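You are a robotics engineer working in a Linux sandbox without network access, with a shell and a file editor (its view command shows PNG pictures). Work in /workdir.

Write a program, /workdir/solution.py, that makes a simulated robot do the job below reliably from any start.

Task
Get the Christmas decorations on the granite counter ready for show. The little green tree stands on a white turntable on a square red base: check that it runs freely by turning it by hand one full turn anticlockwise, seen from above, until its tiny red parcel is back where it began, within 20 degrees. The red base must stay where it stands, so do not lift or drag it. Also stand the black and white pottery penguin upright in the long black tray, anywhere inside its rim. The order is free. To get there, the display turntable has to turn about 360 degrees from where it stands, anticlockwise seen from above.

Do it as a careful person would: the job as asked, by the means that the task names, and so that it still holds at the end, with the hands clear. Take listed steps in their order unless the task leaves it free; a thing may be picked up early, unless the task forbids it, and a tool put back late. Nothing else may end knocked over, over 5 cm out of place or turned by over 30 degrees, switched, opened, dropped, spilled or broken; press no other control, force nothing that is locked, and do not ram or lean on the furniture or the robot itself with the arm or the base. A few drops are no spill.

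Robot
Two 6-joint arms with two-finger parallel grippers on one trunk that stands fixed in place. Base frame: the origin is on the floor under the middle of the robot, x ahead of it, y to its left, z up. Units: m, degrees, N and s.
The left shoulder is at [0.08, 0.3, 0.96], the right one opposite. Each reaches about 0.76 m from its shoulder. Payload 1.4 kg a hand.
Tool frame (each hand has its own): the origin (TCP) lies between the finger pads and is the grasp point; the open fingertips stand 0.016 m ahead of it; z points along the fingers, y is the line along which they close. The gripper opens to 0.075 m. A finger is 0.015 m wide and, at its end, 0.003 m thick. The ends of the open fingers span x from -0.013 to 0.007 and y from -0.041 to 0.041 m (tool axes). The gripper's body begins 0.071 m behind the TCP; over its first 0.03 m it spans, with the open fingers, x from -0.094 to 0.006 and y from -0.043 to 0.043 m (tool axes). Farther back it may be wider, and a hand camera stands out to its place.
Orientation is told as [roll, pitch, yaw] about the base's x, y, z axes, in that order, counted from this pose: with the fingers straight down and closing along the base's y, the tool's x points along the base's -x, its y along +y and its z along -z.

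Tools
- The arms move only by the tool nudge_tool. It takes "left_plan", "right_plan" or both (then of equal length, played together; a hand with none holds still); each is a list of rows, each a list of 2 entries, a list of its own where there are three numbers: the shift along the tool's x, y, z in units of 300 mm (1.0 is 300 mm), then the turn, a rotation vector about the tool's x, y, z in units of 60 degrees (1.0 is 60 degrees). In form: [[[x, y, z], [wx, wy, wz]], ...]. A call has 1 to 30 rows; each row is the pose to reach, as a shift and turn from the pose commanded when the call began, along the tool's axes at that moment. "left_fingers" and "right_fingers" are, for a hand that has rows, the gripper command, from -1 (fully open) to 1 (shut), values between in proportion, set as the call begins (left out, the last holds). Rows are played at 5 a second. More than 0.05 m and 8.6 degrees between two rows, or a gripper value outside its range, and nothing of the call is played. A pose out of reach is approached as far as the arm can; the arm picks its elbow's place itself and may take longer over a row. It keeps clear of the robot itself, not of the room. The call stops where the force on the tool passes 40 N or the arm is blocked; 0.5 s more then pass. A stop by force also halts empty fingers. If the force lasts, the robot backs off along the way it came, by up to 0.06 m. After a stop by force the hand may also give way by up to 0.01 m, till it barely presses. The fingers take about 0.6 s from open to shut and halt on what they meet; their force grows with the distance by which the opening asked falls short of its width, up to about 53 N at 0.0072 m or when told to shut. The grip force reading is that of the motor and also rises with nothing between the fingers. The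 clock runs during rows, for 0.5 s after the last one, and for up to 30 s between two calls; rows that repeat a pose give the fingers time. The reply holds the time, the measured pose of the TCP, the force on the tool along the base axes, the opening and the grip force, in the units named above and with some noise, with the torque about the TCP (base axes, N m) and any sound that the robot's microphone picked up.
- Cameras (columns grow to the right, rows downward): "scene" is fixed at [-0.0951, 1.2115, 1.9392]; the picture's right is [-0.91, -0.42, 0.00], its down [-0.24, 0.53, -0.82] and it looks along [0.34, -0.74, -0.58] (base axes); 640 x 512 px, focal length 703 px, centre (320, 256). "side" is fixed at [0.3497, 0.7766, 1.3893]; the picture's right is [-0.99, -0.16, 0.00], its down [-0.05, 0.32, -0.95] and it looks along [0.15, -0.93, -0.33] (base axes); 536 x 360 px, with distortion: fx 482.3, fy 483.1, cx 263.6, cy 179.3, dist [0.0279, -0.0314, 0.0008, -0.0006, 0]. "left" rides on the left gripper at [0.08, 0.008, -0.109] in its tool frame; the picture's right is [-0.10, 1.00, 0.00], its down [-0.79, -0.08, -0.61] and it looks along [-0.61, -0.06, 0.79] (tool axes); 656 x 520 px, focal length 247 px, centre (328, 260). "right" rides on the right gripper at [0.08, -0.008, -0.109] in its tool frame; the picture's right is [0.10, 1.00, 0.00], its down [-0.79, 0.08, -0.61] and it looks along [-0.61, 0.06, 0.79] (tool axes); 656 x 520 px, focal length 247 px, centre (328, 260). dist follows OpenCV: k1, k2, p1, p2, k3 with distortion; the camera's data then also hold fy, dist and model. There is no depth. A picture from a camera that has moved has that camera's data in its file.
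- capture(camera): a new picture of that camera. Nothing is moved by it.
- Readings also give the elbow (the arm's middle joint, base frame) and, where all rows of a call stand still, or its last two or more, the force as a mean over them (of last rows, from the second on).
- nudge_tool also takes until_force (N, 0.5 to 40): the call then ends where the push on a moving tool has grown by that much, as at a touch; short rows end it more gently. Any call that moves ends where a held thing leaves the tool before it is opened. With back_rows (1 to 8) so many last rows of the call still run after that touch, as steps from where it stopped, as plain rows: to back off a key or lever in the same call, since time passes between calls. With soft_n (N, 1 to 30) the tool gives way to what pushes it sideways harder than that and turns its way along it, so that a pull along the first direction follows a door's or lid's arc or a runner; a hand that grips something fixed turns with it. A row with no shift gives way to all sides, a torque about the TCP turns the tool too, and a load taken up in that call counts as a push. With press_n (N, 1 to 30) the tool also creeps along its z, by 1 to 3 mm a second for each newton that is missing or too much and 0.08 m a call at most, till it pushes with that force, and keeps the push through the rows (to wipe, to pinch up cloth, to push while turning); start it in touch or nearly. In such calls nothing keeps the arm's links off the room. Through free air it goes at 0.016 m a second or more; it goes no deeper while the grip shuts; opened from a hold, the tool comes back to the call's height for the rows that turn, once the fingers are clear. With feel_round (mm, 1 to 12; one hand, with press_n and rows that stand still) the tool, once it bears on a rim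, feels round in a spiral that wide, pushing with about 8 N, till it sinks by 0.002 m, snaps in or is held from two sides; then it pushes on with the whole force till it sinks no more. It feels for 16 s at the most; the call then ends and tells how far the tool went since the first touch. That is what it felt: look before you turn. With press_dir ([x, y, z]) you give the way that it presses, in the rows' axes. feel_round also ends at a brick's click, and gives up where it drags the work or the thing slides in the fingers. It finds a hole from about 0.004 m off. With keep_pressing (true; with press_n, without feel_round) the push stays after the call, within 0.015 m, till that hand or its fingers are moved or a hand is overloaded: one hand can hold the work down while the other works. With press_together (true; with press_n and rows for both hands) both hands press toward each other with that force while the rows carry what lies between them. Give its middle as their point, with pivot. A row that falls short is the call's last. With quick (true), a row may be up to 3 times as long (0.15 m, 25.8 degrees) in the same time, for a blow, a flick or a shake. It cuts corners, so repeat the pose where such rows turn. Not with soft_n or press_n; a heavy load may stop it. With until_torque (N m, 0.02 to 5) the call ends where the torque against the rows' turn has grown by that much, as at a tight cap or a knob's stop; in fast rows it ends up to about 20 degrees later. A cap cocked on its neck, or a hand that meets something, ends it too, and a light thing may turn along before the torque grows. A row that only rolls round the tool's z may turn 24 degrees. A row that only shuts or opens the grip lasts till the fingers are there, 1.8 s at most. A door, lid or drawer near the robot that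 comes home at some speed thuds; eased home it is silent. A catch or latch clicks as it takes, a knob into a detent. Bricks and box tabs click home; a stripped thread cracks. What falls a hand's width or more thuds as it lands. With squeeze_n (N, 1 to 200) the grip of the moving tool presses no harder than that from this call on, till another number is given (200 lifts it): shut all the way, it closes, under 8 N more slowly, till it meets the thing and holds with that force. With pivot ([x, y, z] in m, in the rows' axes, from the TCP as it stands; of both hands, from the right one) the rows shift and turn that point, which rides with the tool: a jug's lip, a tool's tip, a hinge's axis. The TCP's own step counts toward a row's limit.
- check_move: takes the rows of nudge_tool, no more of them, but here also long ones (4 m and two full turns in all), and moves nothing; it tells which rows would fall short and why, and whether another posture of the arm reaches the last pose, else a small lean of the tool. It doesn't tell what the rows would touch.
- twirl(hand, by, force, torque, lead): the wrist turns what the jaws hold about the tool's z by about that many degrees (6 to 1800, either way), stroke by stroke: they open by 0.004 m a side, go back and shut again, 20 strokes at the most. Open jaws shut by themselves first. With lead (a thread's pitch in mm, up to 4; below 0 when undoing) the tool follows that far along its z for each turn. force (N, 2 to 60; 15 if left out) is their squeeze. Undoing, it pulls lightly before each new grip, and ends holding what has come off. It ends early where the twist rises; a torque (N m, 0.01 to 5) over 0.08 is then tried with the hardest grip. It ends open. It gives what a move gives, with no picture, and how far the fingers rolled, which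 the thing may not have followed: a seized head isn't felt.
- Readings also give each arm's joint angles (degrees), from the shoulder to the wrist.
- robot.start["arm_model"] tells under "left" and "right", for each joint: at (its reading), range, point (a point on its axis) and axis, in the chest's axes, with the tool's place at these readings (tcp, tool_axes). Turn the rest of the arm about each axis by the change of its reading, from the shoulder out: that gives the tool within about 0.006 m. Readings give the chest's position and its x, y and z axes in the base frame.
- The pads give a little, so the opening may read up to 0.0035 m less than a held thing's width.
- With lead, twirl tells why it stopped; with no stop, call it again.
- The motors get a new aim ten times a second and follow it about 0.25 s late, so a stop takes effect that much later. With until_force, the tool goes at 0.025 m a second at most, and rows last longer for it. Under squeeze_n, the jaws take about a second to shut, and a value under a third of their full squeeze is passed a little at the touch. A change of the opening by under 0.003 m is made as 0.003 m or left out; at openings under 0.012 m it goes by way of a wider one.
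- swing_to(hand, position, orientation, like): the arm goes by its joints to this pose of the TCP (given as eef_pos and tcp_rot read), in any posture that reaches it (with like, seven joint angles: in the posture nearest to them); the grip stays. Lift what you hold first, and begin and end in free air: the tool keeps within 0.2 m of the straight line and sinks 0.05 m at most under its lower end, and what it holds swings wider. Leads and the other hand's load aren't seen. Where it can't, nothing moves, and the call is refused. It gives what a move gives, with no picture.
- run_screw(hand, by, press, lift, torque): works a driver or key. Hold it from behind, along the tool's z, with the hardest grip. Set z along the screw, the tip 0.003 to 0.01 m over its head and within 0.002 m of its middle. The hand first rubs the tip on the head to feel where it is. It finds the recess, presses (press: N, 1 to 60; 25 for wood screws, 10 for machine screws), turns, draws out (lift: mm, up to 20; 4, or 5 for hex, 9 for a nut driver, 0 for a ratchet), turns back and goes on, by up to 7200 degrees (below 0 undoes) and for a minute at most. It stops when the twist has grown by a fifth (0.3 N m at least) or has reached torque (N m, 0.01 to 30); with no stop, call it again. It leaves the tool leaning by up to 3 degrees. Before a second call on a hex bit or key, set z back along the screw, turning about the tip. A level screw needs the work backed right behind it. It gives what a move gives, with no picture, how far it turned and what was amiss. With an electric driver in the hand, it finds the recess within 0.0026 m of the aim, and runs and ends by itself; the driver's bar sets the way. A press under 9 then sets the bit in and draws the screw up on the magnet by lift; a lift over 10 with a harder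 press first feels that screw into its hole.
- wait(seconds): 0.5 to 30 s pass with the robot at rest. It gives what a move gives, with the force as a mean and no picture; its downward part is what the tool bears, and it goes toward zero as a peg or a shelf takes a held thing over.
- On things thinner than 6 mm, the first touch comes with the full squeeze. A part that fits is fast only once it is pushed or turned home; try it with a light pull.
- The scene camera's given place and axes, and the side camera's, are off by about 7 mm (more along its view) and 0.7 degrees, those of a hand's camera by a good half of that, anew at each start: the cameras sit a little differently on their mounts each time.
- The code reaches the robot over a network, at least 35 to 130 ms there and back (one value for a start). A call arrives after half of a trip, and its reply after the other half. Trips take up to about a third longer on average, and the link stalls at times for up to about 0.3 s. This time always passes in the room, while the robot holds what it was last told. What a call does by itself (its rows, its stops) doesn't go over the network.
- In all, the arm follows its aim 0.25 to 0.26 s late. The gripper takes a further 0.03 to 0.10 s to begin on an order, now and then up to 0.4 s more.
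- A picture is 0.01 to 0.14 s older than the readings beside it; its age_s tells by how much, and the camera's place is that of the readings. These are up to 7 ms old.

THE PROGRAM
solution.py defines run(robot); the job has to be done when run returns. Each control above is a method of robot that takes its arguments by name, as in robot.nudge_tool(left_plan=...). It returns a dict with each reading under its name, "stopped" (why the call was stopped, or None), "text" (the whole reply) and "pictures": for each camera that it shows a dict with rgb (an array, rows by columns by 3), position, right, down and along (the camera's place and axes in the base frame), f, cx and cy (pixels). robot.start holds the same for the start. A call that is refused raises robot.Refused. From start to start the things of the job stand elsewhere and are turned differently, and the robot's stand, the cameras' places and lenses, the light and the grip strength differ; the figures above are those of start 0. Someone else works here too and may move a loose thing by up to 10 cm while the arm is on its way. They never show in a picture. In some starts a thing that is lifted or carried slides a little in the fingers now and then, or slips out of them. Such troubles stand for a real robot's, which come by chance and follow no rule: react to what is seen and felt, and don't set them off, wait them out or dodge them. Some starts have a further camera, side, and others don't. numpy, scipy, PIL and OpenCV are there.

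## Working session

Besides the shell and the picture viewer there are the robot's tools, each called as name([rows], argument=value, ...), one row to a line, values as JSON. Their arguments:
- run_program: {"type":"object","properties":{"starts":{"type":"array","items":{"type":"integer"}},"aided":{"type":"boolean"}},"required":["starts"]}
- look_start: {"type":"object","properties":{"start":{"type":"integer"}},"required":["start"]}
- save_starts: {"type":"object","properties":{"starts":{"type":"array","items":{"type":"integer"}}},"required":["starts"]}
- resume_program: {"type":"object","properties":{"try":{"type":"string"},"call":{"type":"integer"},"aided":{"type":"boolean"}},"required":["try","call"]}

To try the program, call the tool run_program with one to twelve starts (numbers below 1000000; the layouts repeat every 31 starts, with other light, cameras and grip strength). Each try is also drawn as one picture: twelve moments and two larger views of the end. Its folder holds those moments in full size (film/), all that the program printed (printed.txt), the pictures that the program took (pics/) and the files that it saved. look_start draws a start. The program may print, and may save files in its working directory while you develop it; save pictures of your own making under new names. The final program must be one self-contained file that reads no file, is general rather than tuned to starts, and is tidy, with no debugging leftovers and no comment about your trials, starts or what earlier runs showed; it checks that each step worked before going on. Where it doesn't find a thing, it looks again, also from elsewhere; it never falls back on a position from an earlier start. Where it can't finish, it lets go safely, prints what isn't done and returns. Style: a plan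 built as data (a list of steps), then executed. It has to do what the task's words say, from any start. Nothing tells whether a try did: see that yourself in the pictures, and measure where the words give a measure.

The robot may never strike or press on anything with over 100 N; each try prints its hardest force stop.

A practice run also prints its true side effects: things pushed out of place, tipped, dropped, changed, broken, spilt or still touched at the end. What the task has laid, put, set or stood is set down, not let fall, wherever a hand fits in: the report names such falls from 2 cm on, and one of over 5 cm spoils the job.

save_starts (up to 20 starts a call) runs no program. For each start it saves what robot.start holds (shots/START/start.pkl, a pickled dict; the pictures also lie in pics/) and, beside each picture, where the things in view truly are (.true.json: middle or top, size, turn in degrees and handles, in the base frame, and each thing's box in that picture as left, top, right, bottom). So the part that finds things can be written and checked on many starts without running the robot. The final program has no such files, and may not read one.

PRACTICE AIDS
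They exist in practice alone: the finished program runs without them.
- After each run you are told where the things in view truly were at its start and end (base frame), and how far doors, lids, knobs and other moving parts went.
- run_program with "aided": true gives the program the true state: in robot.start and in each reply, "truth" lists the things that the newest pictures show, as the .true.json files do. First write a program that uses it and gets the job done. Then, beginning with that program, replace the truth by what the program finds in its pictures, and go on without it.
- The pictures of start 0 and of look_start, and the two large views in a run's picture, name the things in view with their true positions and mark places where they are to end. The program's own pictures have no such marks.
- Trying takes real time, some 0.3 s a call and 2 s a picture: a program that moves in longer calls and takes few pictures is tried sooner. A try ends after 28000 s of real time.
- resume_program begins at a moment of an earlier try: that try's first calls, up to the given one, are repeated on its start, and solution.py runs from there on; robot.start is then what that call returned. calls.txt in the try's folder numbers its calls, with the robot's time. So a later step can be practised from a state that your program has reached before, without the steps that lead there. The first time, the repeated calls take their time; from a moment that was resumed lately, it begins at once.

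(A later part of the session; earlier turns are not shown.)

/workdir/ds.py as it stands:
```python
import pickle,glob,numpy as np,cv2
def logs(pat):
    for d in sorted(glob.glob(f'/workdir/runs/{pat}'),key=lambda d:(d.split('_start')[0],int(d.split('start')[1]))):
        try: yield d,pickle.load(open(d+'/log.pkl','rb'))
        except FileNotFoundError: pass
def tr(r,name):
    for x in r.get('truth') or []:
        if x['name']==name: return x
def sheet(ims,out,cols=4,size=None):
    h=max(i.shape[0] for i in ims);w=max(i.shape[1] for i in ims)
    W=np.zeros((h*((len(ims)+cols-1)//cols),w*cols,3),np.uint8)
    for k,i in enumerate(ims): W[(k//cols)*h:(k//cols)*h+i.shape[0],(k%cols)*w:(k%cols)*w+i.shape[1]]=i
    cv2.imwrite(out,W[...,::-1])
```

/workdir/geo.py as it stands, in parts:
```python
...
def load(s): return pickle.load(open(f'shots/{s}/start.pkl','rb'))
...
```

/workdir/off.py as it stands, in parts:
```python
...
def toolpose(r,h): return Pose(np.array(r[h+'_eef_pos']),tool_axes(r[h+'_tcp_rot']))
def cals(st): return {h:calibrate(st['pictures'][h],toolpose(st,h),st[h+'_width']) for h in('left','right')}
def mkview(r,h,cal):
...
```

run_program(starts=[26,7,1,2,10,25], aided=true)

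```text
start 26: the program ran to its end; ended at 288 s after 126 calls; force stops 0; side effects: none; picture: runs/009_start26/film.png
truly, at the start (base frame, m): display turntable middle [0.6, 0.331, 1.014], turned to 0.0 degrees (shut 0.0, open 360.0); pottery penguin middle [0.738, -0.011, 0.994], turned -157.0 degrees; black tray top [0.59, 0.008, 0.938], turned -89.0 degrees; turning tree display middle [0.6, 0.332, 0.959], turned -90.0 degrees; turning display switch middle [0.595, 0.395, 0.958], slid to 0.0 (shut 0.0, open 0.01); left stocking holder middle [0.295, -0.49, 0.893], turned -90.0 degrees; stocking loop middle [0.26, -0.491, 0.844], turned -91.0 degrees; long black tray middle [0.59, 0.008, 0.945], turned -89.0 degrees; tall cookie tin middle [0.65, 0.577, 1.048], turned -90.0 degrees; left christmas stocking middle [0.262, -0.488, 0.558], its own corners [[0.299, -0.392, 0.457], [0.246, -0.53, 0.342], [0.217, -0.602, 0.735], [0.262, -0.488, 0.821]], 20% lying open; near cupboard left door middle [0.543, 0.448, 0.509], turned to 0.0 degrees (shut 0.0, open 88.0); near cupboard right door middle [0.543, -0.07, 0.509], turned to 0.0 degrees (shut 0.0, open 88.0)
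truly, at the end (base frame, m): display turntable middle [0.599, 0.329, 1.014], turned to 359.1 degrees (shut 0.0, open 360.0); pottery penguin middle [0.785, 0.036, 0.994], turned -151.0 degrees; black tray top [0.585, 0.009, 0.938], turned -88.0 degrees; left stocking holder middle [0.295, -0.49, 0.893], turned -90.0 degrees; turning tree display middle [0.598, 0.33, 0.959], turned -91.0 degrees; turning display switch middle [0.594, 0.393, 0.958], slid to 0.0 (shut 0.0, open 0.01); stocking loop middle [0.26, -0.491, 0.844], turned -91.0 degrees; long black tray middle [0.585, 0.009, 0.945], turned -88.0 degrees
truly, parts that move: display turntable turns from 0 (shut) to 360 (open) degrees: 0 at the start, 0 to 359.1 on the way, 359.1 at the end; turning display switch slides from 0 (shut) to 10 (open) mm: 0 at the start, 0 to 0 on the way, 0 at the end; near cupboard left door turns from 0 (shut) to 88 (open) degrees: 0 at the start, 0 to 0 on the way, 0 at the end; near cupboard right door turns from 0 (shut) to 88 (open) degrees: 0 at the start, 0 to 0 on the way, 0 at the end
The turntable has turned by 359 degrees; its base is 3 mm from where it stood.
Approach: the penguin is no longer where it stood.
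Approach: the penguin is no longer where it stood.
Approach: the penguin is no longer where it stood.
Approach: the penguin is no longer where it stood.
Approach: the penguin is no longer where it stood.
Approach: the penguin is no longer where it stood.
Not done: stand the penguin in the tray.

start 7: the program ran to its end; ended at 282 s after 146 calls; force stops 0; side effects: penguin figurine tipped; pottery penguin was let fall 3 cm into its place; picture: runs/009_start7/film.png
truly, at the start (base frame, m): display turntable middle [0.6, 0.079, 1.014], turned to 0.0 degrees (shut 0.0, open 360.0); pottery penguin middle [0.727, -0.164, 0.994], turned -98.0 degrees; black tray top [0.6, -0.235, 0.938], turned -90.0 degrees; long black tray middle [0.6, -0.235, 0.945], turned -90.0 degrees; tall cookie tin middle [0.65, 0.325, 1.048], turned -90.0 degrees; turning tree display middle [0.6, 0.08, 0.959], turned -90.0 degrees; left stocking holder middle [0.295, -0.64, 0.893], turned -90.0 degrees; stocking loop middle [0.26, -0.641, 0.844], turned -91.0 degrees; cookie tin lid middle [0.65, 0.325, 1.155], turned -90.0 degrees; large pine cone middle [0.445, -0.685, 1.011], turned -90.0 degrees; near cupboard left door middle [0.543, 0.298, 0.509], turned to 0.0 degrees (shut 0.0, open 88.0); near cupboard right door middle [0.543, -0.22, 0.509], turned to 0.0 degrees (shut 0.0, open 88.0)
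truly, at the end (base frame, m): display turntable middle [0.6, 0.08, 1.014], turned to 361.1 degrees (shut 0.0, open 360.0); pottery penguin middle [0.637, -0.077, 0.978], turned -71.0 degrees; black tray top [0.601, -0.233, 0.938], turned -90.0 degrees; long black tray middle [0.601, -0.233, 0.945], turned -90.0 degrees; turning display switch middle [0.595, 0.143, 0.958], slid to 0.0 (shut 0.0, open 0.01); tall cookie tin middle [0.65, 0.325, 1.048], turned -90.0 degrees; turning tree display middle [0.599, 0.08, 0.959], turned -90.0 degrees; cookie tin lid middle [0.65, 0.325, 1.155], turned -90.0 degrees; left stocking holder middle [0.295, -0.64, 0.893], turned -90.0 degrees
truly, parts that move: display turntable turns from 0 (shut) to 360 (open) degrees: 0 at the start, 0 to 361.2 on the way, 361.1 at the end; near cupboard left door turns from 0 (shut) to 88 (open) degrees: 0 at the start, 0 to 0 on the way, 0 at the end; near cupboard right door turns from 0 (shut) to 88 (open) degrees: 0 at the start, 0 to 0 on the way, 0 at the end; turning display switch slides from 0 (shut) to 10 (open) mm: 0 at the start, 0 to 0 on the way, 0 at the end
The turntable has turned by 361 degrees; its base is 1 mm from where it stood.
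Approach: the penguin is no longer where it stood.
Set down: the right arm stopped short: stopped in row 1 (right hand): the held thing left the tool; the commanded pose is now the measured one.
Survey: can't find the penguin and the tray.
Survey: can't find the penguin and the tray.
Survey: can't find the penguin and the tray.
Survey: can't find the penguin and the tray.
Not done: stand the penguin in the tray.

start 1: the program ran to its end; ended at 147 s after 82 calls; force stops 0; side effects: none; picture: runs/009_start1/film.png
truly, at the start (base frame, m): display turntable middle [0.55, 0.269, 1.014], turned to 0.0 degrees (shut 0.0, open 360.0); pottery penguin middle [0.648, -0.027, 0.994], turned -120.0 degrees; black tray top [0.55, -0.045, 0.938], turned -90.0 degrees; left stocking holder middle [0.245, -0.49, 0.893], turned -90.0 degrees; turning tree display middle [0.55, 0.27, 0.959], turned -90.0 degrees; long black tray middle [0.55, -0.045, 0.945], turned -90.0 degrees; tall cookie tin middle [0.6, 0.515, 1.048], turned -90.0 degrees; left christmas stocking middle [0.212, -0.488, 0.558], its own corners [[0.249, -0.392, 0.457], [0.196, -0.53, 0.342], [0.167, -0.602, 0.735], [0.212, -0.488, 0.821]], 20% lying open; near cupboard left door middle [0.493, 0.448, 0.509], turned to 0.0 degrees (shut 0.0, open 88.0)
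truly, at the end (base frame, m): display turntable middle [0.549, 0.268, 1.014], turned to 362.1 degrees (shut 0.0, open 360.0); pottery penguin middle [0.542, -0.011, 0.998], turned -120.0 degrees; black tray top [0.55, -0.045, 0.938], turned -90.0 degrees; turning tree display middle [0.549, 0.269, 0.959], turned -91.0 degrees; left stocking holder middle [0.245, -0.49, 0.893], turned -90.0 degrees; long black tray middle [0.55, -0.045, 0.945], turned -90.0 degrees; tall cookie tin middle [0.6, 0.515, 1.048], turned -90.0 degrees; cookie tin lid middle [0.6, 0.515, 1.155], turned -90.0 degrees
truly, parts that move: display turntable turns from 0 (shut) to 360 (open) degrees: 0 at the start, 0 to 362.1 on the way, 362.1 at the end; near cupboard left door turns from 0 (shut) to 88 (open) degrees: 0 at the start, 0 to 0 on the way, 0 at the end
The turntable has turned by 362 degrees; its base is 3 mm from where it stood.
The penguin stands in the tray, 0 mm from its middle line.

start 2: the program ran to its end; ended at 261 s after 127 calls; force stops 5, the hardest at 46 N; side effects: none; picture: runs/009_start2/film.png
truly, at the start (base frame, m): display turntable middle [0.55, 0.202, 1.014], turned to 0.0 degrees (shut 0.0, open 360.0); pottery penguin middle [0.675, -0.042, 0.994], turned -90.0 degrees; black tray top [0.55, -0.112, 0.938], turned -90.0 degrees; left stocking holder middle [0.245, -0.54, 0.893], turned -90.0 degrees; turning tree display middle [0.55, 0.203, 0.959], turned -90.0 degrees; long black tray middle [0.55, -0.112, 0.945], turned -90.0 degrees; tall cookie tin middle [0.6, 0.448, 1.048], turned -90.0 degrees; left christmas stocking middle [0.212, -0.538, 0.558], its own corners [[0.249, -0.442, 0.457], [0.196,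 -0.58, 0.342], [0.167, -0.652, 0.735], [0.212, -0.538, 0.821]], 20% lying open; cookie tin lid middle [0.6, 0.448, 1.155], turned -90.0 degrees; near cupboard left door middle [0.493, 0.398, 0.509], turned to 0.0 degrees (shut 0.0, open 88.0)
truly, at the end (base frame, m): display turntable middle [0.551, 0.202, 1.014], turned to 359.5 degrees (shut 0.0, open 360.0); pottery penguin middle [0.746, -0.049, 0.994], turned -90.0 degrees; black tray top [0.55, -0.112, 0.938], turned -90.0 degrees; turning tree display middle [0.551, 0.203, 0.959], turned -90.0 degrees; long black tray middle [0.55, -0.112, 0.945], turned -90.0 degrees; tall cookie tin middle [0.6, 0.448, 1.048], turned -90.0 degrees; left stocking holder middle [0.245, -0.54, 0.893], turned -90.0 degrees; cookie tin lid middle [0.6, 0.448, 1.155], turned -90.0 degrees; stocking loop middle [0.21, -0.541, 0.844], turned -91.0 degrees
truly, parts that move: display turntable turns from 0 (shut) to 360 (open) degrees: 0 at the start, -0.4 to 359.5 on the way, 359.5 at the end; near cupboard left door turns from 0 (shut) to 88 (open) degrees: 0 at the start, 0 to 0 on the way, 0 at the end; turning display switch slides from 0 (shut) to 10 (open) mm: 0 at the start, 0 to 0 on the way, 0 at the end
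The turntable has turned by 359 degrees; its base is 1 mm from where it stood.
Approach: the penguin is no longer where it stood.
Approach: the right arm stopped short: stopped in row 2 (right hand): the force on the tool passed its limit at 40 N (the readings are from after the stop); the commanded pose is now the measured one.
Approach: the right arm stopped short: stopped in row 4 (right hand): the force on the tool passed its limit at 40 N (the readings are from after the stop); the commanded pose is now the measured one.
Approach: the right arm stopped short: stopped in row 3 (right hand): the force on the tool passed its limit at 46 N (the readings are from after the stop); the commanded pose is now the measured one.
Approach: the right arm stopped short: stopped in row 4 (right hand): the force on the tool passed its limit at 40 N (the readings are from after the stop); the commanded pose is now the measured one.
Approach: the right arm stopped short: stopped in row 3 (right hand): the force on the tool passed its limit at 45 N (the readings are from after the stop); the commanded pose is now the measured one.
Not done: stand the penguin in the tray.

start 10: the program ran to its end; ended at 147 s after 88 calls; force stops 0; side effects: none; picture: runs/009_start10/film.png
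truly, at the start (base frame, m): display turntable middle [0.55, 0.268, 1.014], turned to 0.0 degrees (shut 0.0, open 360.0); pottery penguin middle [0.686, -0.007, 0.994], turned 142.0 degrees; black tray top [0.545, -0.06, 0.938], turned -94.0 degrees; left stocking holder middle [0.245, -0.49, 0.893], turned -90.0 degrees; turning display switch middle [0.545, 0.332, 0.958], slid to 0.0 (shut 0.0, open 0.01); turning tree display middle [0.55, 0.269, 0.959], turned -90.0 degrees; long black tray middle [0.545, -0.06, 0.945], turned -94.0 degrees; tall cookie tin middle [0.6, 0.514, 1.048], turned -90.0 degrees; left christmas stocking middle [0.212, -0.488, 0.558], its own corners [[0.249, -0.392, 0.457], [0.196, -0.53, 0.342], [0.167, -0.602, 0.735], [0.212, -0.488, 0.821]], 20% lying open; near cupboard left door middle [0.493, 0.448, 0.509], turned to 0.0 degrees (shut 0.0, open 88.0)
truly, at the end (base frame, m): display turntable middle [0.55, 0.268, 1.014], turned to 360.0 degrees (shut 0.0, open 360.0); pottery penguin middle [0.564, 0.001, 0.998], turned 140.0 degrees; black tray top [0.545, -0.06, 0.938], turned -94.0 degrees; turning tree display middle [0.55, 0.269, 0.959], turned -90.0 degrees; turning display switch middle [0.544, 0.332, 0.958], slid to 0.0 (shut 0.0, open 0.01); long black tray middle [0.545, -0.06, 0.945], turned -94.0 degrees; left stocking holder middle [0.245, -0.49, 0.893], turned -90.0 degrees; tall cookie tin middle [0.6, 0.514, 1.048], turned -90.0 degrees; cookie tin lid middle [0.6, 0.514, 1.155], turned -90.0 degrees
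truly, parts that move: display turntable turns from 0 (shut) to 360 (open) degrees: 0 at the start, 0 to 360 on the way, 360 at the end; turning display switch slides from 0 (shut) to 10 (open) mm: 0 at the start, 0 to 0 on the way, 0 at the end; near cupboard left door turns from 0 (shut) to 88 (open) degrees: 0 at the start, 0 to 0 on the way, 0 at the end
The turntable has turned by 359 degrees; its base is 2 mm from where it stood.
The penguin stands in the tray, 10 mm from its middle line.

start 25: the program ran to its end; ended at 156 s after 89 calls; force stops 0; side effects: none; picture: runs/009_start25/film.png
truly, at the start (base frame, m): display turntable middle [0.6, 0.156, 1.014], turned to 0.0 degrees (shut 0.0, open 360.0); pottery penguin middle [0.739, -0.152, 0.994], turned 169.0 degrees; black tray top [0.6, -0.158, 0.938], turned -90.0 degrees; turning display switch middle [0.595, 0.22, 0.958], slid to 0.0 (shut 0.0, open 0.01); long black tray middle [0.6, -0.158, 0.945], turned -90.0 degrees; turning tree display middle [0.6, 0.157, 0.959], turned -90.0 degrees; tall cookie tin middle [0.65, 0.402, 1.048], turned -90.0 degrees; left stocking holder middle [0.295, -0.64, 0.893], turned -90.0 degrees; stocking loop middle [0.26, -0.641, 0.844], turned -91.0 degrees; cookie tin lid middle [0.65, 0.402, 1.155], turned -90.0 degrees; near cupboard left door middle [0.543, 0.298, 0.509], turned to 0.0 degrees (shut 0.0, open 88.0); near cupboard right door middle [0.543, -0.22, 0.509], turned to 0.0 degrees (shut 0.0, open 88.0)
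truly, at the end (base frame, m): display turntable middle [0.6, 0.156, 1.014], turned to 359.7 degrees (shut 0.0, open 360.0); pottery penguin middle [0.607, -0.15, 0.998], turned 168.0 degrees; black tray top [0.6, -0.158, 0.938], turned -90.0 degrees; turning display switch middle [0.595, 0.22, 0.958], slid to 0.0 (shut 0.0, open 0.01); long black tray middle [0.6, -0.158, 0.945], turned -90.0 degrees; turning tree display middle [0.6, 0.157, 0.959], turned -90.0 degrees; tall cookie tin middle [0.65, 0.402, 1.048], turned -90.0 degrees; cookie tin lid middle [0.65, 0.402, 1.155], turned -90.0 degrees; left stocking holder middle [0.295, -0.64, 0.893], turned -90.0 degrees
truly, parts that move: display turntable turns from 0 (shut) to 360 (open) degrees: 0 at the start, -1 to 359.8 on the way, 359.7 at the end; turning display switch slides from 0 (shut) to 10 (open) mm: 0 at the start, 0 to 0 on the way, 0 at the end; near cupboard left door turns from 0 (shut) to 88 (open) degrees: 0 at the start, 0 to 0 on the way, 0 at the end; near cupboard right door turns from 0 (shut) to 88 (open) degrees: 0 at the start, 0 to 0 on the way, 0 at the end
The turntable has turned by 360 degrees; its base is 1 mm from where it stood.
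The penguin stands in the tray, 0 mm from its middle line.
```

```bash
cd /workdir && for s in 26 2; do echo == $s; cat runs/009_start$s/out.txt | cut -c1-215 | sed -n '/survey/,$p' | grep -v 'park\|let_go' | head -36; done
```

```text
== 26
#55 t=99.0 survey/seek/bring r at [ 0.3124 -0.2093  0.9989] dip 80 az 2 lag [ 2.4  0.7 -1.1] [0.3 0.4 0.4] F [2.0, -0.4, 0.4] w 0.0 g 42.3 el 99.5 
#56 t=101.6 survey/seek/bring r at [ 0.3789 -0.1699  1.1443] dip 46 az 12 lag [-1.1  0.1 -5.7] [-0.1  1.4 -0.2] F [-0.3, -0.4, -1.9] w 0.0 g 42.4 el 79.2 
    find penguin: [ 0.7954 -0.0059  0.9531] tilt 0 q 0.91 l 0.63 head in tool [-257.    74.7  368.8] | true [0.738, -0.011, 0.994] -157.0 0
    find tray: [0.6107 0.0011 0.9555] tilt 2 q 0.89 l 0.81 | true [0.59, 0.008, 0.945] -89.0 0
    find tree display: [0.6302 0.3312 0.9479] tilt 5 q 0.94 l 0.96 tier in tool [-196.3  440.9  284.8] | true [0.598, 0.33, 0.959] -91.0 0
    GRASP right az 2 dip 0 clear 0.251 penguin [ 0.7622 -0.0211  0.9613] place [ 0.6101 -0.0175  0.9599]
#58 t=107.5 survey/bring r at [ 0.446  -0.0611  1.1789] dip 44 az 17 lag [0.1 0.2 1.2] [ 0.3 -0.6  0.2] F [-3.8, -3.2, -4.7] w 0.0 g 42.8 el 23.6 
    find penguin: [ 0.748  -0.0174  0.9666] tilt 0 q 0.84 l 0.84 head in tool [-131.1  -46.   292.7] | true [0.738, -0.011, 0.994] -157.0 0
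    find tray: [0.5972 0.0139 0.9673] tilt 4 q 0.62 l 0.80 | true [0.59, 0.008, 0.945] -89.0 0
    GRASP right az 2 dip 0 clear 0.252 penguin [ 0.7466 -0.0202  0.9668] place [0.5955 0.0014 0.9723]
#60 t=113.9 approach r at [ 0.6376 -0.0166  1.1068] dip 3 az 2 lag [-3.7  2.6  0.4] [0.1 0.2 0.4] F [-5.8, -4.6, -1.6] w 0.0543 g 0.0 el 70.0 
    find penguin: [0.7756 0.0291 0.9596] tilt 2 q 0.88 l 0.72 head in tool [ 34.5  39.6 141.8] | true [0.782, 0.033, 0.994] -151.0 0
>>> Approach: the penguin is no longer where it stood.
#65 t=123.4 survey/seek/bring r at [ 0.3114 -0.2093  1.0012] dip 79 az -1 lag [1.4 0.7 1.2] [-0.2 -0.5  0.5] F [0.8, 0.4, 1.4] w 0.0 g 40.1 el 99.8 
#66 t=126.0 survey/seek/bring r at [ 0.3788 -0.1697  1.1435] dip 46 az 12 lag [-1.2  0.3 -6.5] [-0.1  1.  -0.2] F [-0.1, -0.7, -2.5] w 0.0 g 40.4 el 79.9 
    find penguin: [0.8169 0.0266 0.9628] tilt 2 q 0.90 l 0.95 head in tool [-281.1  105.9  381.7] | true [0.785, 0.036, 0.994] -151.0 0
    find tray: [0.6084 0.0006 0.9571] tilt 2 q 0.88 l 0.85 | true [0.59, 0.008, 0.945] -89.0 0
    find tree display: [0.6297 0.3298 0.9486] tilt 5 q 0.94 l 0.94 tier in tool [-195.5  439.8  283.7] | true [0.598, 0.33, 0.959] -91.0 0
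    GRASP left az 0 dip 0 clear 0.199 penguin [0.8176 0.0266 0.9626] place [0.6092 0.0325 0.9603]
#69 t=137.2 survey/bring l at [0.3095 0.2703 1.0004] dip 80 az 0 lag [-0.5  0.3  0.4] [ 0.  -0.1  0. ] F [-0.1, -0.2, 0.1] w 0.0002 g 0.1 el 103.0 
#70 t=140.6 survey/bring l at [0.4419 0.0696 1.1811] dip 45 az -17 lag [-2.   1.1  2.4] [-0.4  0.1  0.1] F [1.4, -0.2, 2.5] w 0.0002 g 0.0 el 24.2 
    find penguin: [0.7653 0.0437 0.9189] tilt 2 q 0.78 l 0.67 head in tool [-113.5   64.8  340.1] | true [0.785, 0.036, 0.994] -151.0 0
    find tray: [0.5874 0.0252 0.9157] tilt 2 q 0.93 l 0.59 | true [0.59, 0.008, 0.945] -89.0 0
    GRASP left az -10 dip 6 clear 0.154 penguin [0.769  0.0442 0.9189] place [0.5885 0.0518 0.9206]
#72 t=147.2 approach l at [0.6602 0.0585 1.0624] dip 6 az -10 lag [-2.9 -0.1 -0.3] [ 0.   0.9 -0.1] F [-4.7, 1.3, -0.2] w 0.0539 g 0.2 el 79.3 
    find penguin: [0.8235 0.0349 0.9176] tilt 2 q 0.63 l 0.44 head in tool [ 24.8  -0.5 169.4] | true [0.785, 0.036, 0.994] -151.0 0
>>> Approach: the penguin is no longer where it stood.
#77 t=156.2 survey/seek/bring r at [ 0.3115 -0.2113  1.0017] dip 79 az 0 lag [ 1.5 -1.3  1.7] [ 0.  -0.7  0.4] F [-0.8, 0.4, 0.5] w 0.0 g 40.1 el 100.0 
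#78 t=158.8 survey/seek/bring r at [ 0.3802 -0.1713  1.1444] dip 46 az 12 lag [ 0.2 -1.3 -5.6] [ 0.1  1.1 -0.4] F [-0.4, -0.7, -2.8] w 0.0 g 40.1 el 79.5 
    find penguin: [0.8294 0.0306 0.9592] tilt 2 q 0.88 l 0.98 head in tool [-287.1  111.5  393.3] | true [0.785, 0.036, 0.994] -151.0 0
    find tray: [0.6104 0.0004 0.9555] tilt 2 q 0.91 l 0.78 | true [0.59, 0.008, 0.945] -89.0 0
    find tree display: [0.6289 0.3282 0.948 ] tilt 4 q 0.91 l 0.92 tier in tool [-191.5  441.7  283.3] | true [0.598, 0.33, 0.959] -91.0 0
    GRASP left az 0 dip 0 clear 0.197 penguin [0.8172 0.0265 0.962 ] place [0.6109 0.031  0.9588]
#81 t=169.4 survey/bring l at [0.3093 0.27   1.0007] dip 80 az -0 lag [-0.7  0.   0.7] [-0.  -0.2 -0.1] F [0.0, -0.2, 1.9] w 0.0 g 14.2 el 103.1 
#82 t=172.8 survey/bring l at [0.4459 0.0675 1.1737] dip 46 az -17 lag [ 0.2 -0.2 -3.5] [ 0.1  1.  -0. ] F [3.4, -2.2, 4.0] w 0.0 g 13.9 el 22.3 
    find penguin: [0.7663 0.0443 0.9146] tilt 3 q 0.79 l 0.71 head in tool [-119.7   65.2  334.4] | true [0.785, 0.036, 0.994] -151.0 0
== 2
#61 t=105.7 survey/seek/bring r at [ 0.3089 -0.2101  0.9954] dip 81 az 1 lag [-1.1 -0.1 -4.6] [ 0.2  0.9 -0.2] F [0.0, -0.9, -2.0] w 0.0 g 38.8 el 100.7 
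#62 t=108.3 survey/seek/bring r at [ 0.3792 -0.1694  1.1461] dip 46 az 12 lag [-0.8  0.6 -3.9] [ 0.   0.8 -0.3] F [-1.1, -2.2, -2.3] w 0.0 g 39.2 el 79.2 
    find penguin: [ 0.6874 -0.0627  0.9058] tilt 3 q 0.90 l 0.93 head in tool [-137.8   45.5  328. ] | true [0.675, -0.042, 0.994] -90.0 0
    find tray: [ 0.5502 -0.1331  0.9176] tilt 4 q 0.91 l 0.91 | true [0.55, -0.112, 0.945] -90.0 0
    find tree display: [0.5587 0.184  0.9033] tilt 2 q 0.97 l 0.74 tier in tool [-98.9 312.4 258.7] | true [0.551, 0.203, 0.959] -90.0 0
    GRASP right az 1 dip 22 clear 0.145 penguin [ 0.6796 -0.0651  0.9086] place [ 0.5524 -0.0612  0.9184]
#64 t=113.4 survey/bring r at [ 0.3942 -0.1373  1.1347] dip 46 az 13 lag [-1.5 -2.9 -3.3] [-0.2  0.8  0. ] F [-2.2, -2.4, -2.7] w 0.0 g 39.6 el 77.8 
    find penguin: [ 0.6885 -0.0621  0.9095] tilt 3 q 0.97 l 0.83 head in tool [-134.1    7.4  302.9] | true [0.675, -0.042, 0.994] -90.0 0
    find tray: [ 0.551  -0.1324  0.9207] tilt 3 q 0.91 l 0.88 | true [0.55, -0.112, 0.945] -90.0 0
    GRASP right az 1 dip 20 clear 0.144 penguin [ 0.6816 -0.0646  0.9121] place [ 0.5532 -0.0605  0.9215]
#66 t=119.2 approach r at [ 0.5877 -0.0623  1.0852] dip 23 az -0 lag [-3.2 -2.8  0.8] [0.2 0.5 0.2] F [-5.1, -3.9, -1.4] w 0.0537 g 0.0 el 69.5 
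    find penguin: [ 0.6796 -0.0504  0.9211] tilt 3 q 0.78 l 0.53 head in tool [ 19.3  15.6 113.4] | true [0.675, -0.042, 0.994] -90.0 0
#68 t=121.4 approach r at [ 0.6263 -0.0466  1.0521] dip 21 az -0 lag [-4.5  1.   0.7] [-0.1  0.7 -0. ] F [-6.5, -3.1, -2.0] w 0.0537 g 0.0 el 64.1 
    follow penguin: NONE | true [0.746, -0.049, 0.994] -90.0 0
    find penguin: [ 0.7522 -0.0606  0.9218] tilt 3 q 0.66 l 0.56 head in tool [-19.4 -11.4 131.2] | true [0.746, -0.049, 0.994] -90.0 0
>>> Approach: the penguin is no longer where it stood.
#73 t=131.3 survey/seek/bring r at [ 0.3119 -0.2107  1.0025] dip 79 az 1 lag [ 1.9 -0.7  2.5] [ 0.1 -0.5  0.1] F [1.2, 0.8, 2.7] w 0.0 g 39.3 el 99.6 
#74 t=133.9 survey/seek/bring r at [ 0.3785 -0.1702  1.1451] dip 46 az 12 lag [-1.5 -0.2 -4.9] [-0.1  1.3 -0.1] F [-0.6, -1.3, -2.2] w 0.0 g 39.2 el 79.1 
    find penguin: [ 0.753  -0.0714  0.9079] tilt 1 q 0.83 l 0.60 head in tool [-185.3   19.9  364.8] | true [0.746, -0.049, 0.994] -90.0 0
    find tray: [ 0.5499 -0.1332  0.9178] tilt 4 q 0.89 l 0.93 | true [0.55, -0.112, 0.945] -90.0 0
    find tree display: [0.5598 0.1844 0.9028] tilt 2 q 0.97 l 0.71 tier in tool [-103.6  312.4  259.5] | true [0.551, 0.203, 0.959] -90.0 0
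    GRASP right az 8 dip 10 clear 0.177 penguin [ 0.7546 -0.0724  0.905 ] place [ 0.5521 -0.0657  0.9187]
#76 t=139.5 survey/bring r at [ 0.3928 -0.1397  1.1361] dip 46 az 13 lag [-2.5 -3.3 -2.1] [-0.4  0.9  0.1] F [-2.1, -1.9, -3.1] w 0.0 g 39.1 el 77.5 
    find penguin: [ 0.7675 -0.0663  0.9056] tilt 1 q 0.81 l 0.90 head in tool [-186.3  -15.2  359.1] | true [0.746, -0.049, 0.994] -90.0 0
    find tray: [ 0.5509 -0.132   0.9208] tilt 4 q 0.89 l 0.91 | true [0.55, -0.112, 0.945] -90.0 0
    GRASP right az 18 dip 10 clear 0.201 penguin [ 0.7572 -0.0718  0.9087] place [ 0.5532 -0.0647  0.9216]
#78 t=146.3 approach r at [ 0.6593 -0.0985  1.0712] dip 13 az 17 lag [-2.3  1.1  4.4] [ 0.2 -0.2 -0.3] F [-6.6, -0.7, -1.8] w 0.0535 g 0.1 el 76.7 
    find penguin: [ 0.753  -0.052   0.9171] tilt 3 q 0.57 l 0.45 head in tool [ 26.6  14.7 116.9] | true [0.746, -0.049, 0.994] -90.0 0
#80 t=147.8 approach r at [ 0.6652 -0.0955  1.0646] dip 13 az 17 lag [-34.4 -23.8  24.8] [-0.4  1.9 -0.4] F [2.9, 1.3, 1.6] w 0.0535 g 0.0 el 75.2 stopped in row 2 (right hand): the force on the tool passed its limi
>>> Approach: the right arm stopped short: stopped in row 2 (right hand): the force on the tool passed its limit at 40 N (the readings are from after the stop); the commanded pose is now the measured one.
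#84 t=156.8 survey/seek/bring r at [ 0.3117 -0.2089  1.0012] dip 80 az 1 lag [1.7 1.1 1.2] [ 0.  -0.5  0.5] F [0.0, 0.8, 1.1] w 0.0 g 35.3 el 99.7 
#85 t=159.4 survey/seek/bring r at [ 0.3802 -0.1717  1.143 ] dip 46 az 12 lag [ 0.2 -1.7 -7. ] [-0.1  1.3  0.2] F [-0.1, -0.1, -1.2] w 0.0 g 35.8 el 79.8 
    find penguin: [ 0.7423 -0.0733  0.9132] tilt 2 q 0.81 l 0.58 head in tool [-180.1   19.6  349.5] | true [0.746, -0.049, 0.994] -90.0 0
    find tray: [ 0.5498 -0.1328  0.9178] tilt 4 q 0.91 l 0.93 | true [0.55, -0.112, 0.945] -90.0 0
    find tree display: [0.5595 0.185  0.903 ] tilt 2 q 0.96 l 0.64 tier in tool [-105.7  313.4  257.8] | true [0.551, 0.203, 0.959] -90.0 0
    GRASP right az 8 dip 10 clear 0.177 penguin [ 0.7562 -0.0707  0.9047] place [ 0.552  -0.0641  0.9187]
```

```bash
cd /workdir && for s in 7; do echo == $s; cat runs/009_start$s/out.txt | cut -c1-215 | sed -n '/survey/,$p' | grep -v 'park\|let_go' | head -60; done
```

```text
== 7
#48 t=93.9 survey/seek/bring r at [ 0.308  -0.2087  0.9956] dip 81 az 1 lag [-2.   1.3 -4.4] [0.1 1.  0.1] F [3.3, 1.4, -0.3] w 0.0 g 36.2 el 100.6 
#49 t=96.5 survey/seek/bring r at [ 0.3775 -0.1688  1.1476] dip 46 az 12 lag [-2.5  1.2 -2.4] [-0.1  1.  -0.1] F [0.3, -0.4, -0.1] w 0.0 g 35.9 el 78.6 
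    find penguin: [ 0.753  -0.1588  0.9291] tilt 1 q 0.94 l 0.78 head in tool [-184.5  -69.3  340.5] | true [0.727, -0.164, 0.994] -98.0 0
    find tray: [ 0.6029 -0.229   0.9337] tilt 2 q 0.88 l 0.78 | true [0.6, -0.235, 0.945] -90.0 0
    find tree display: [0.6061 0.0873 0.9446] tilt 3 q 0.97 l 0.74 tier in tool [-144.   198.3  244.7] | true [0.599, 0.08, 0.959] -90.0 0
    GRASP right az 2 dip 18 clear 0.144 penguin [ 0.7372 -0.1597  0.9353] place [ 0.6043 -0.1574  0.9401]
#51 t=102.1 survey/bring r at [ 0.4419 -0.2109  1.1568] dip 45 az 7 lag [-2.8  0.9 -0.1] [ 0.  -0.1 -0.1] F [-0.7, 0.4, -0.6] w 0.0 g 36.1 el 67.0 
    find penguin: [ 0.7466 -0.159   0.9327] tilt 1 q 0.90 l 0.73 head in tool [-131.4   14.4  305.4] | true [0.727, -0.164, 0.994] -98.0 0
    find tray: [ 0.6055 -0.2303  0.9351] tilt 2 q 0.88 l 0.82 | true [0.6, -0.235, 0.945] -90.0 0
    GRASP right az 12 dip 18 clear 0.168 penguin [ 0.7394 -0.1599  0.9363] place [ 0.6066 -0.1581  0.9416]
#53 t=107.6 approach r at [ 0.6401 -0.1824  1.0998] dip 18 az 12 lag [-3.7  1.2 -1. ] [-0.1  0.7 -0.2] F [-8.6, -1.4, -4.0] w 0.0545 g 0.0 el 76.4 
    find penguin: [ 0.7465 -0.104   0.9406] tilt 2 q 0.76 l 0.41 head in tool [ 18.6  50.2 132. ] | true [0.741, -0.108, 0.994] -89.0 0
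>>> Approach: the penguin is no longer where it stood.
#58 t=117.5 survey/seek/bring r at [ 0.3116 -0.2102  1.0018] dip 79 az -0 lag [ 1.6 -0.2  1.8] [-0.1 -0.7  0.2] F [-0.3, 0.7, 0.7] w 0.0 g 36.2 el 99.9 
#59 t=120.1 survey/seek/bring r at [ 0.3786 -0.1702  1.1433] dip 46 az 12 lag [-1.4 -0.2 -6.7] [-0.1  1.3 -0.4] F [1.0, -0.5, -2.8] w 0.0 g 35.9 el 79.8 
    find penguin: [ 0.915  -0.0017  0.895 ] tilt 4 q 0.68 l 0.19 head in tool [-302.9   48.7  493. ] | true [0.751, -0.069, 0.994] -84.0 0
    find tray: [ 0.603  -0.2287  0.934 ] tilt 2 q 0.89 l 0.89 | true [0.6, -0.235, 0.945] -90.0 0
    find tree display: [0.6064 0.0879 0.9447] tilt 3 q 0.97 l 0.68 tier in tool [-147.3  201.8  239.8] | true [0.599, 0.08, 0.959] -90.0 0
    GRASP right az 19 dip 10 clear 0.089 penguin [ 0.7595 -0.063   0.9395] place [ 0.6049 -0.1189  0.9417]
#61 t=125.3 survey/bring r at [ 0.4447 -0.1955  1.1587] dip 45 az 8 lag [-0.7  0.1  0.9] [ 0.1 -0.4 -0.3] F [-3.6, -0.1, -4.6] w 0.0 g 35.5 el 65.1 
    find penguin: [ 0.7703 -0.0627  0.9361] tilt 2 q 0.96 l 0.92 head in tool [-151.8   86.2  326.5] | true [0.751, -0.069, 0.994] -84.0 0
    find tray: [ 0.605  -0.2301  0.9343] tilt 2 q 0.90 l 0.81 | true [0.6, -0.235, 0.945] -90.0 0
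    GRASP right az 8 dip 8 clear 0.068 penguin [ 0.7638 -0.0646  0.9383] place [ 0.6071 -0.1203  0.9418]
#63 t=132.0 approach r at [ 0.6558 -0.0862  1.0875] dip 9 az 9 lag [-2.8 -2.8  0.4] [0.4 0.7 0.2] F [-5.2, -3.1, -1.6] w 0.0538 g 0.1 el 77.7 
    find penguin: [ 0.7528 -0.0608  0.94  ] tilt 3 q 0.75 l 0.43 head in tool [ 29.8   4.8 110.3] | true [0.751, -0.069, 0.994] -84.0 0
#65 t=134.2 approach r at [ 0.6947 -0.0729  1.0628] dip 8 az 9 lag [-2.3  0.4  3.6] [ 0.5 -0.  -0.1] F [-6.3, -1.7, -1.2] w 0.0538 g 0.0 el 66.8 
    follow penguin: [ 0.7571 -0.0638  0.9387] tilt 3 q 0.43 l 0.44 head in tool [13.7 -6.1 62.9] | true [0.751, -0.069, 0.994] -84.0 0
    BEAK 0 -3
#67 t=137.1 reach_head r at [ 0.7499 -0.0678  1.0416] dip 9 az 9 lag [0.2 2.1 8. ] [ 0.5 -0.7 -0.1] F [-9.7, -2.7, -1.4] w 0.0538 g 0.0 el 34.5 
    follow penguin: [ 0.7574 -0.0645  0.9393] tilt 4 q 0.38 l 0.54 head in tool [ 0.5 -3.4  2.4] | true [0.751, -0.069, 0.994] -84.0 0
#69 t=140.5 reach_head r at [ 0.7438 -0.0722  1.04  ] dip 9 az 9 lag [-1.4  1.7  9.2] [ 0.5 -0.8 -0.3] F [-7.5, -2.1, -1.5] w 0.0538 g 0.0 el 42.6 
    follow penguin: NONE | true [0.75, -0.069, 0.994] -86.0 0
    find penguin: [ 0.7337 -0.076   0.9343] tilt 7 q 0.44 l 0.58 head in tool [ 4.5 -1.2  1.7] | true [0.75, -0.069, 0.994] -86.0 0
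#71 t=144.3 reach_head r at [ 0.737  -0.0742  1.0318] dip 9 az 9 lag [-2.   1.6  7.5] [ 0.4 -0.7 -0.3] F [-15.6, -4.8, -2.9] w 0.0538 g 0.1 el 49.7 
    follow penguin: [ 0.7336 -0.0771  0.9322] tilt 6 q 0.36 l 0.28 head in tool [-2.6 -0.6  6.9] | true [0.75, -0.07, 0.994] -86.0 0
#73 t=146.4 grip r at [ 0.7373 -0.0743  1.0316] dip 10 az 9 lag [-1.7  1.5  7.3] [ 0.4 -0.5  0.1] F [-0.7, -0.3, 1.0] w 0.0446 g 26.0 el 49.3 
    follow penguin: [ 0.7346 -0.0774  0.933 ] tilt 6 q 0.36 l 0.28 head in tool [-3.7 -0.7  7.7] | true [0.75, -0.07, 0.995] -86.0 0
#75 t=148.8 lift r at [ 0.7382 -0.0738  1.0579] dip 10 az 9 lag [ -4.   -0.3 -22.9] [-1.   3.7  0.2] F [-9.4, -3.6, -5.0] w 0.0446 g 26.5 el 38.7 
    follow penguin: [ 0.7326 -0.0773  0.9587] tilt 7 q 0.38 l 0.46 head in tool [-2.7 -0.7  5. ] | true [0.75, -0.07, 1.02] -85.0 1
#77 t=151.9 carry r at [ 0.6039 -0.1236  1.0834] dip 2 az 9 lag [  2.   -1.  -13.4] [-1.   1.7 -0. ] F [4.9, 1.4, -0.4] w 0.0396 g 0.0 el 105.0 
    follow penguin: NONE | true [0.643, -0.069, 0.989] -77.0 62
#79 t=153.0 set_down r at [ 0.6035 -0.1236  1.0874] dip 2 az 9 lag [ 7.7 -1.8 32.6] [-0.8 -0.7 -0.1] F [-0.6, -1.0, -1.4] w 0.0146 g 0.1 el 105.0 stopped in row 1 (right hand): the held thing left the tool; the comm
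>>> Set down: the right arm stopped short: stopped in row 1 (right hand): the held thing left the tool; the commanded pose is now the measured one.
#83 t=163.9 survey/seek/bring r at [ 0.3114 -0.2092  1.003 ] dip 79 az 1 lag [1.4 0.8 3. ] [ 0.2 -0.6  0.1] F [-0.6, 0.6, 0.7] w 0.0 g 13.3 el 99.5 
#84 t=166.5 survey/seek/bring r at [ 0.3799 -0.1701  1.1457] dip 46 az 12 lag [-0.1 -0.1 -4.3] [ 0.   0.9 -0.3] F [0.0, -1.2, -2.1] w 0.0 g 13.8 el 79.2 
    find penguin: NONE | true [0.637, -0.077, 0.978] -71.0 81
    find tray: [ 0.597  -0.2244  0.9337] tilt 4 q 0.69 l 0.74 | true [0.601, -0.233, 0.945] -90.0 0
#86 t=170.0 survey/seek/bring r at [ 0.401  -0.0517  1.1718] dip 44 az 25 lag [ 1.  -1.7  1.8] [ 0.5 -0.4 -0.6] F [-1.6, -3.1, -4.8] w 0.0 g 13.1 el 50.9 
    find penguin: NONE | true [0.637, -0.077, 0.978] -71.0 81
    find tray: [ 0.6319 -0.2144  0.9027] tilt 6 q 0.84 l 0.20 | true [0.601, -0.233, 0.945] -90.0 0
#88 t=174.0 survey/seek/bring r at [ 0.4106 -0.1778  1.1184] dip 46 az 1 lag [ 0.6  2.2 -1.6] [-0.3  0.7  0.8] F [2.4, 2.4, 1.5] w 0.0 g 13.0 el 82.4 
    find penguin: NONE | true [0.637, -0.077, 0.978] -71.0 81
    find tray: [ 0.6048 -0.231   0.9343] tilt 2 q 0.87 l 0.68 | true [0.601, -0.233, 0.945] -90.0 0
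#91 t=183.3 survey/seek/bring l at [0.3119 0.2694 1.0018] dip 79 az -0 lag [ 1.9 -0.6  1.8] [-0.  -0.6 -0.2] F [0.6, 0.7, -0.3] w 0.0 g 0.1 el 102.5 
#92 t=185.8 survey/seek/bring l at [0.3813 0.2395 1.1461] dip 46 az -5 lag [ 1.3 -0.5 -3.9] [-0.2  0.7  0.1] F [-0.3, 1.1, -3.5] w 0.0 g 0.1 el 83.0 
    find penguin: NONE | true [0.637, -0.077, 0.978] -71.0 81
    find tray: [ 0.603  -0.2528  0.9438] tilt 2 q 0.80 l 0.29 | true [0.601, -0.233, 0.945] -90.0 0
#94 t=189.1 survey/seek/bring l at [0.3986 0.1201 1.173 ] dip 44 az -20 lag [-1.4  0.1  3. ] [-0.2 -1.  -0.3] F [-1.7, 2.7, -3.9] w 0.0 g 0.1 el 63.6 
    find penguin: NONE | true [0.637, -0.077, 0.978] -71.0 81
    find tray: [ 0.5982 -0.2487  0.9401] tilt 2 q 0.77 l 0.77 | true [0.601, -0.233, 0.945] -90.0 0
```

View /workdir/runs/009_start2/film.png

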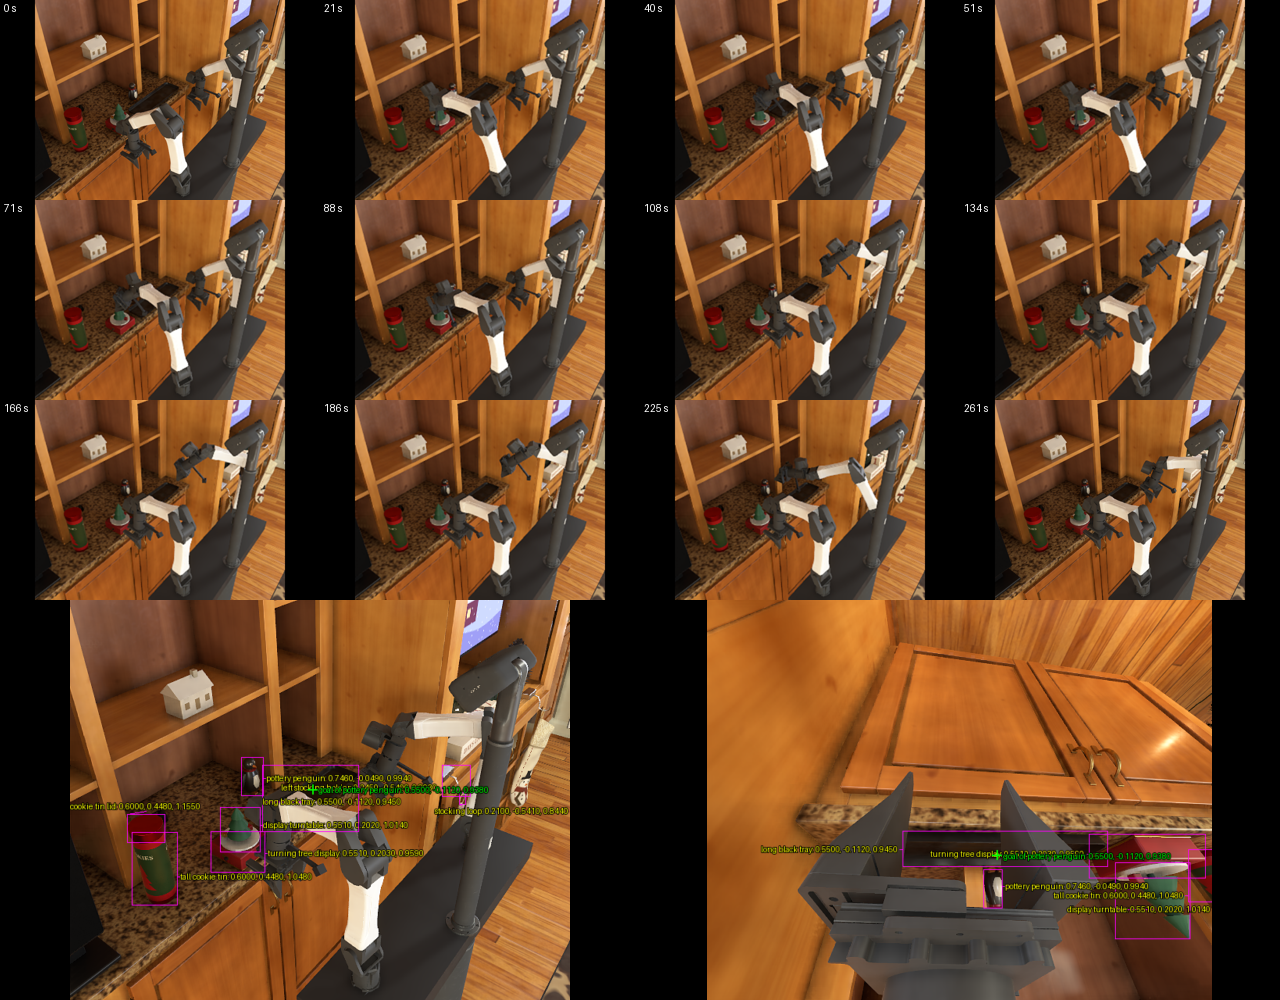

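```bash
cd /workdir && cat > v1.py <<'E'
from off import *
ims=[]
for s,ns in ((2,(75,77,79)),(7,(62,64,66,68,70,72,74)),(26,(71,73))):
    dd=f'runs/009_start{s}'; L=pickle.load(open(dd+'/log.pkl','rb'))
    for e in L:
        if e[3] in ns:
            im=np.asarray(e[2]['pictures'][e[1]]['rgb'])[::-1,::-1,:3]
            im=(255*(im/255)**.7).astype(np.uint8).copy(); cv2.putText(im,f'{s} #{e[3]} {e[0]}',(5,20),0,.6,(255,255,0),2); ims.append(cv2.resize(im,None,fx=.75,fy=.75,interpolation=cv2.INTER_AREA))
sheet(ims,'pics/v1.png',4)
E
python v1.py; cat post.py | head -30
```

```text
from pd import *
d=np.array([0.0195,0.0241,0.0281,0.029,0.0295,0.0269,0.0239,0.0184,0.0194,0.0218,0.0811,0.0859,0.0258,0.0733,0.0371,0.0511,0.0373,0.0277,0.0036])
ims=[]
for dd,L in logs('004_*'):
    if dd.split('start')[1] not in('1','5','7','8','26','30'): continue
    st=pickle.load(open(dd+'/start.pkl','rb')); cal=calibrate(st,'right')
    r=L[8][2]; p=tr(r,'pottery penguin'); v=handview(r,'right',cal); P=np.array(p['centre'])-[0,0,.06]; R0=Rot.from_euler('z',p['yaw'],degrees=True).as_matrix()
    R,t,q,n=max((fit(v,penguin(d),R0,P+[0,0,dz],.02,3,Ls=(20,14,10,7,5,3,2)) for dz in(-.015,0,.015)),key=lambda f:f[2])
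    g=np.arange(-200,200)*.0006; X=t+np.stack(np.broadcast_arrays(-g[:,None],-g[None,:],0),-1); uv=v.project(X).astype(np.float32)
    im=cv2.remap(v.rgb,uv[...,0],uv[...,1],cv2.INTER_CUBIC); im=(255*(im/255)**.7).astype(np.uint8)
    for a in range(-5,6):
        for b in range(-5,6): cv2.circle(im,(200+int(a*33.3),200+int(b*33.3)),1,(0,255,255),-1)
    cv2.circle(im,(200,200),50,(0,255,0),1); cv2.putText(im,dd[-8:],(3,14),0,.5,(0,255,255)); ims.append(im)
sheet(ims,'/tmp/a.png',3)
```

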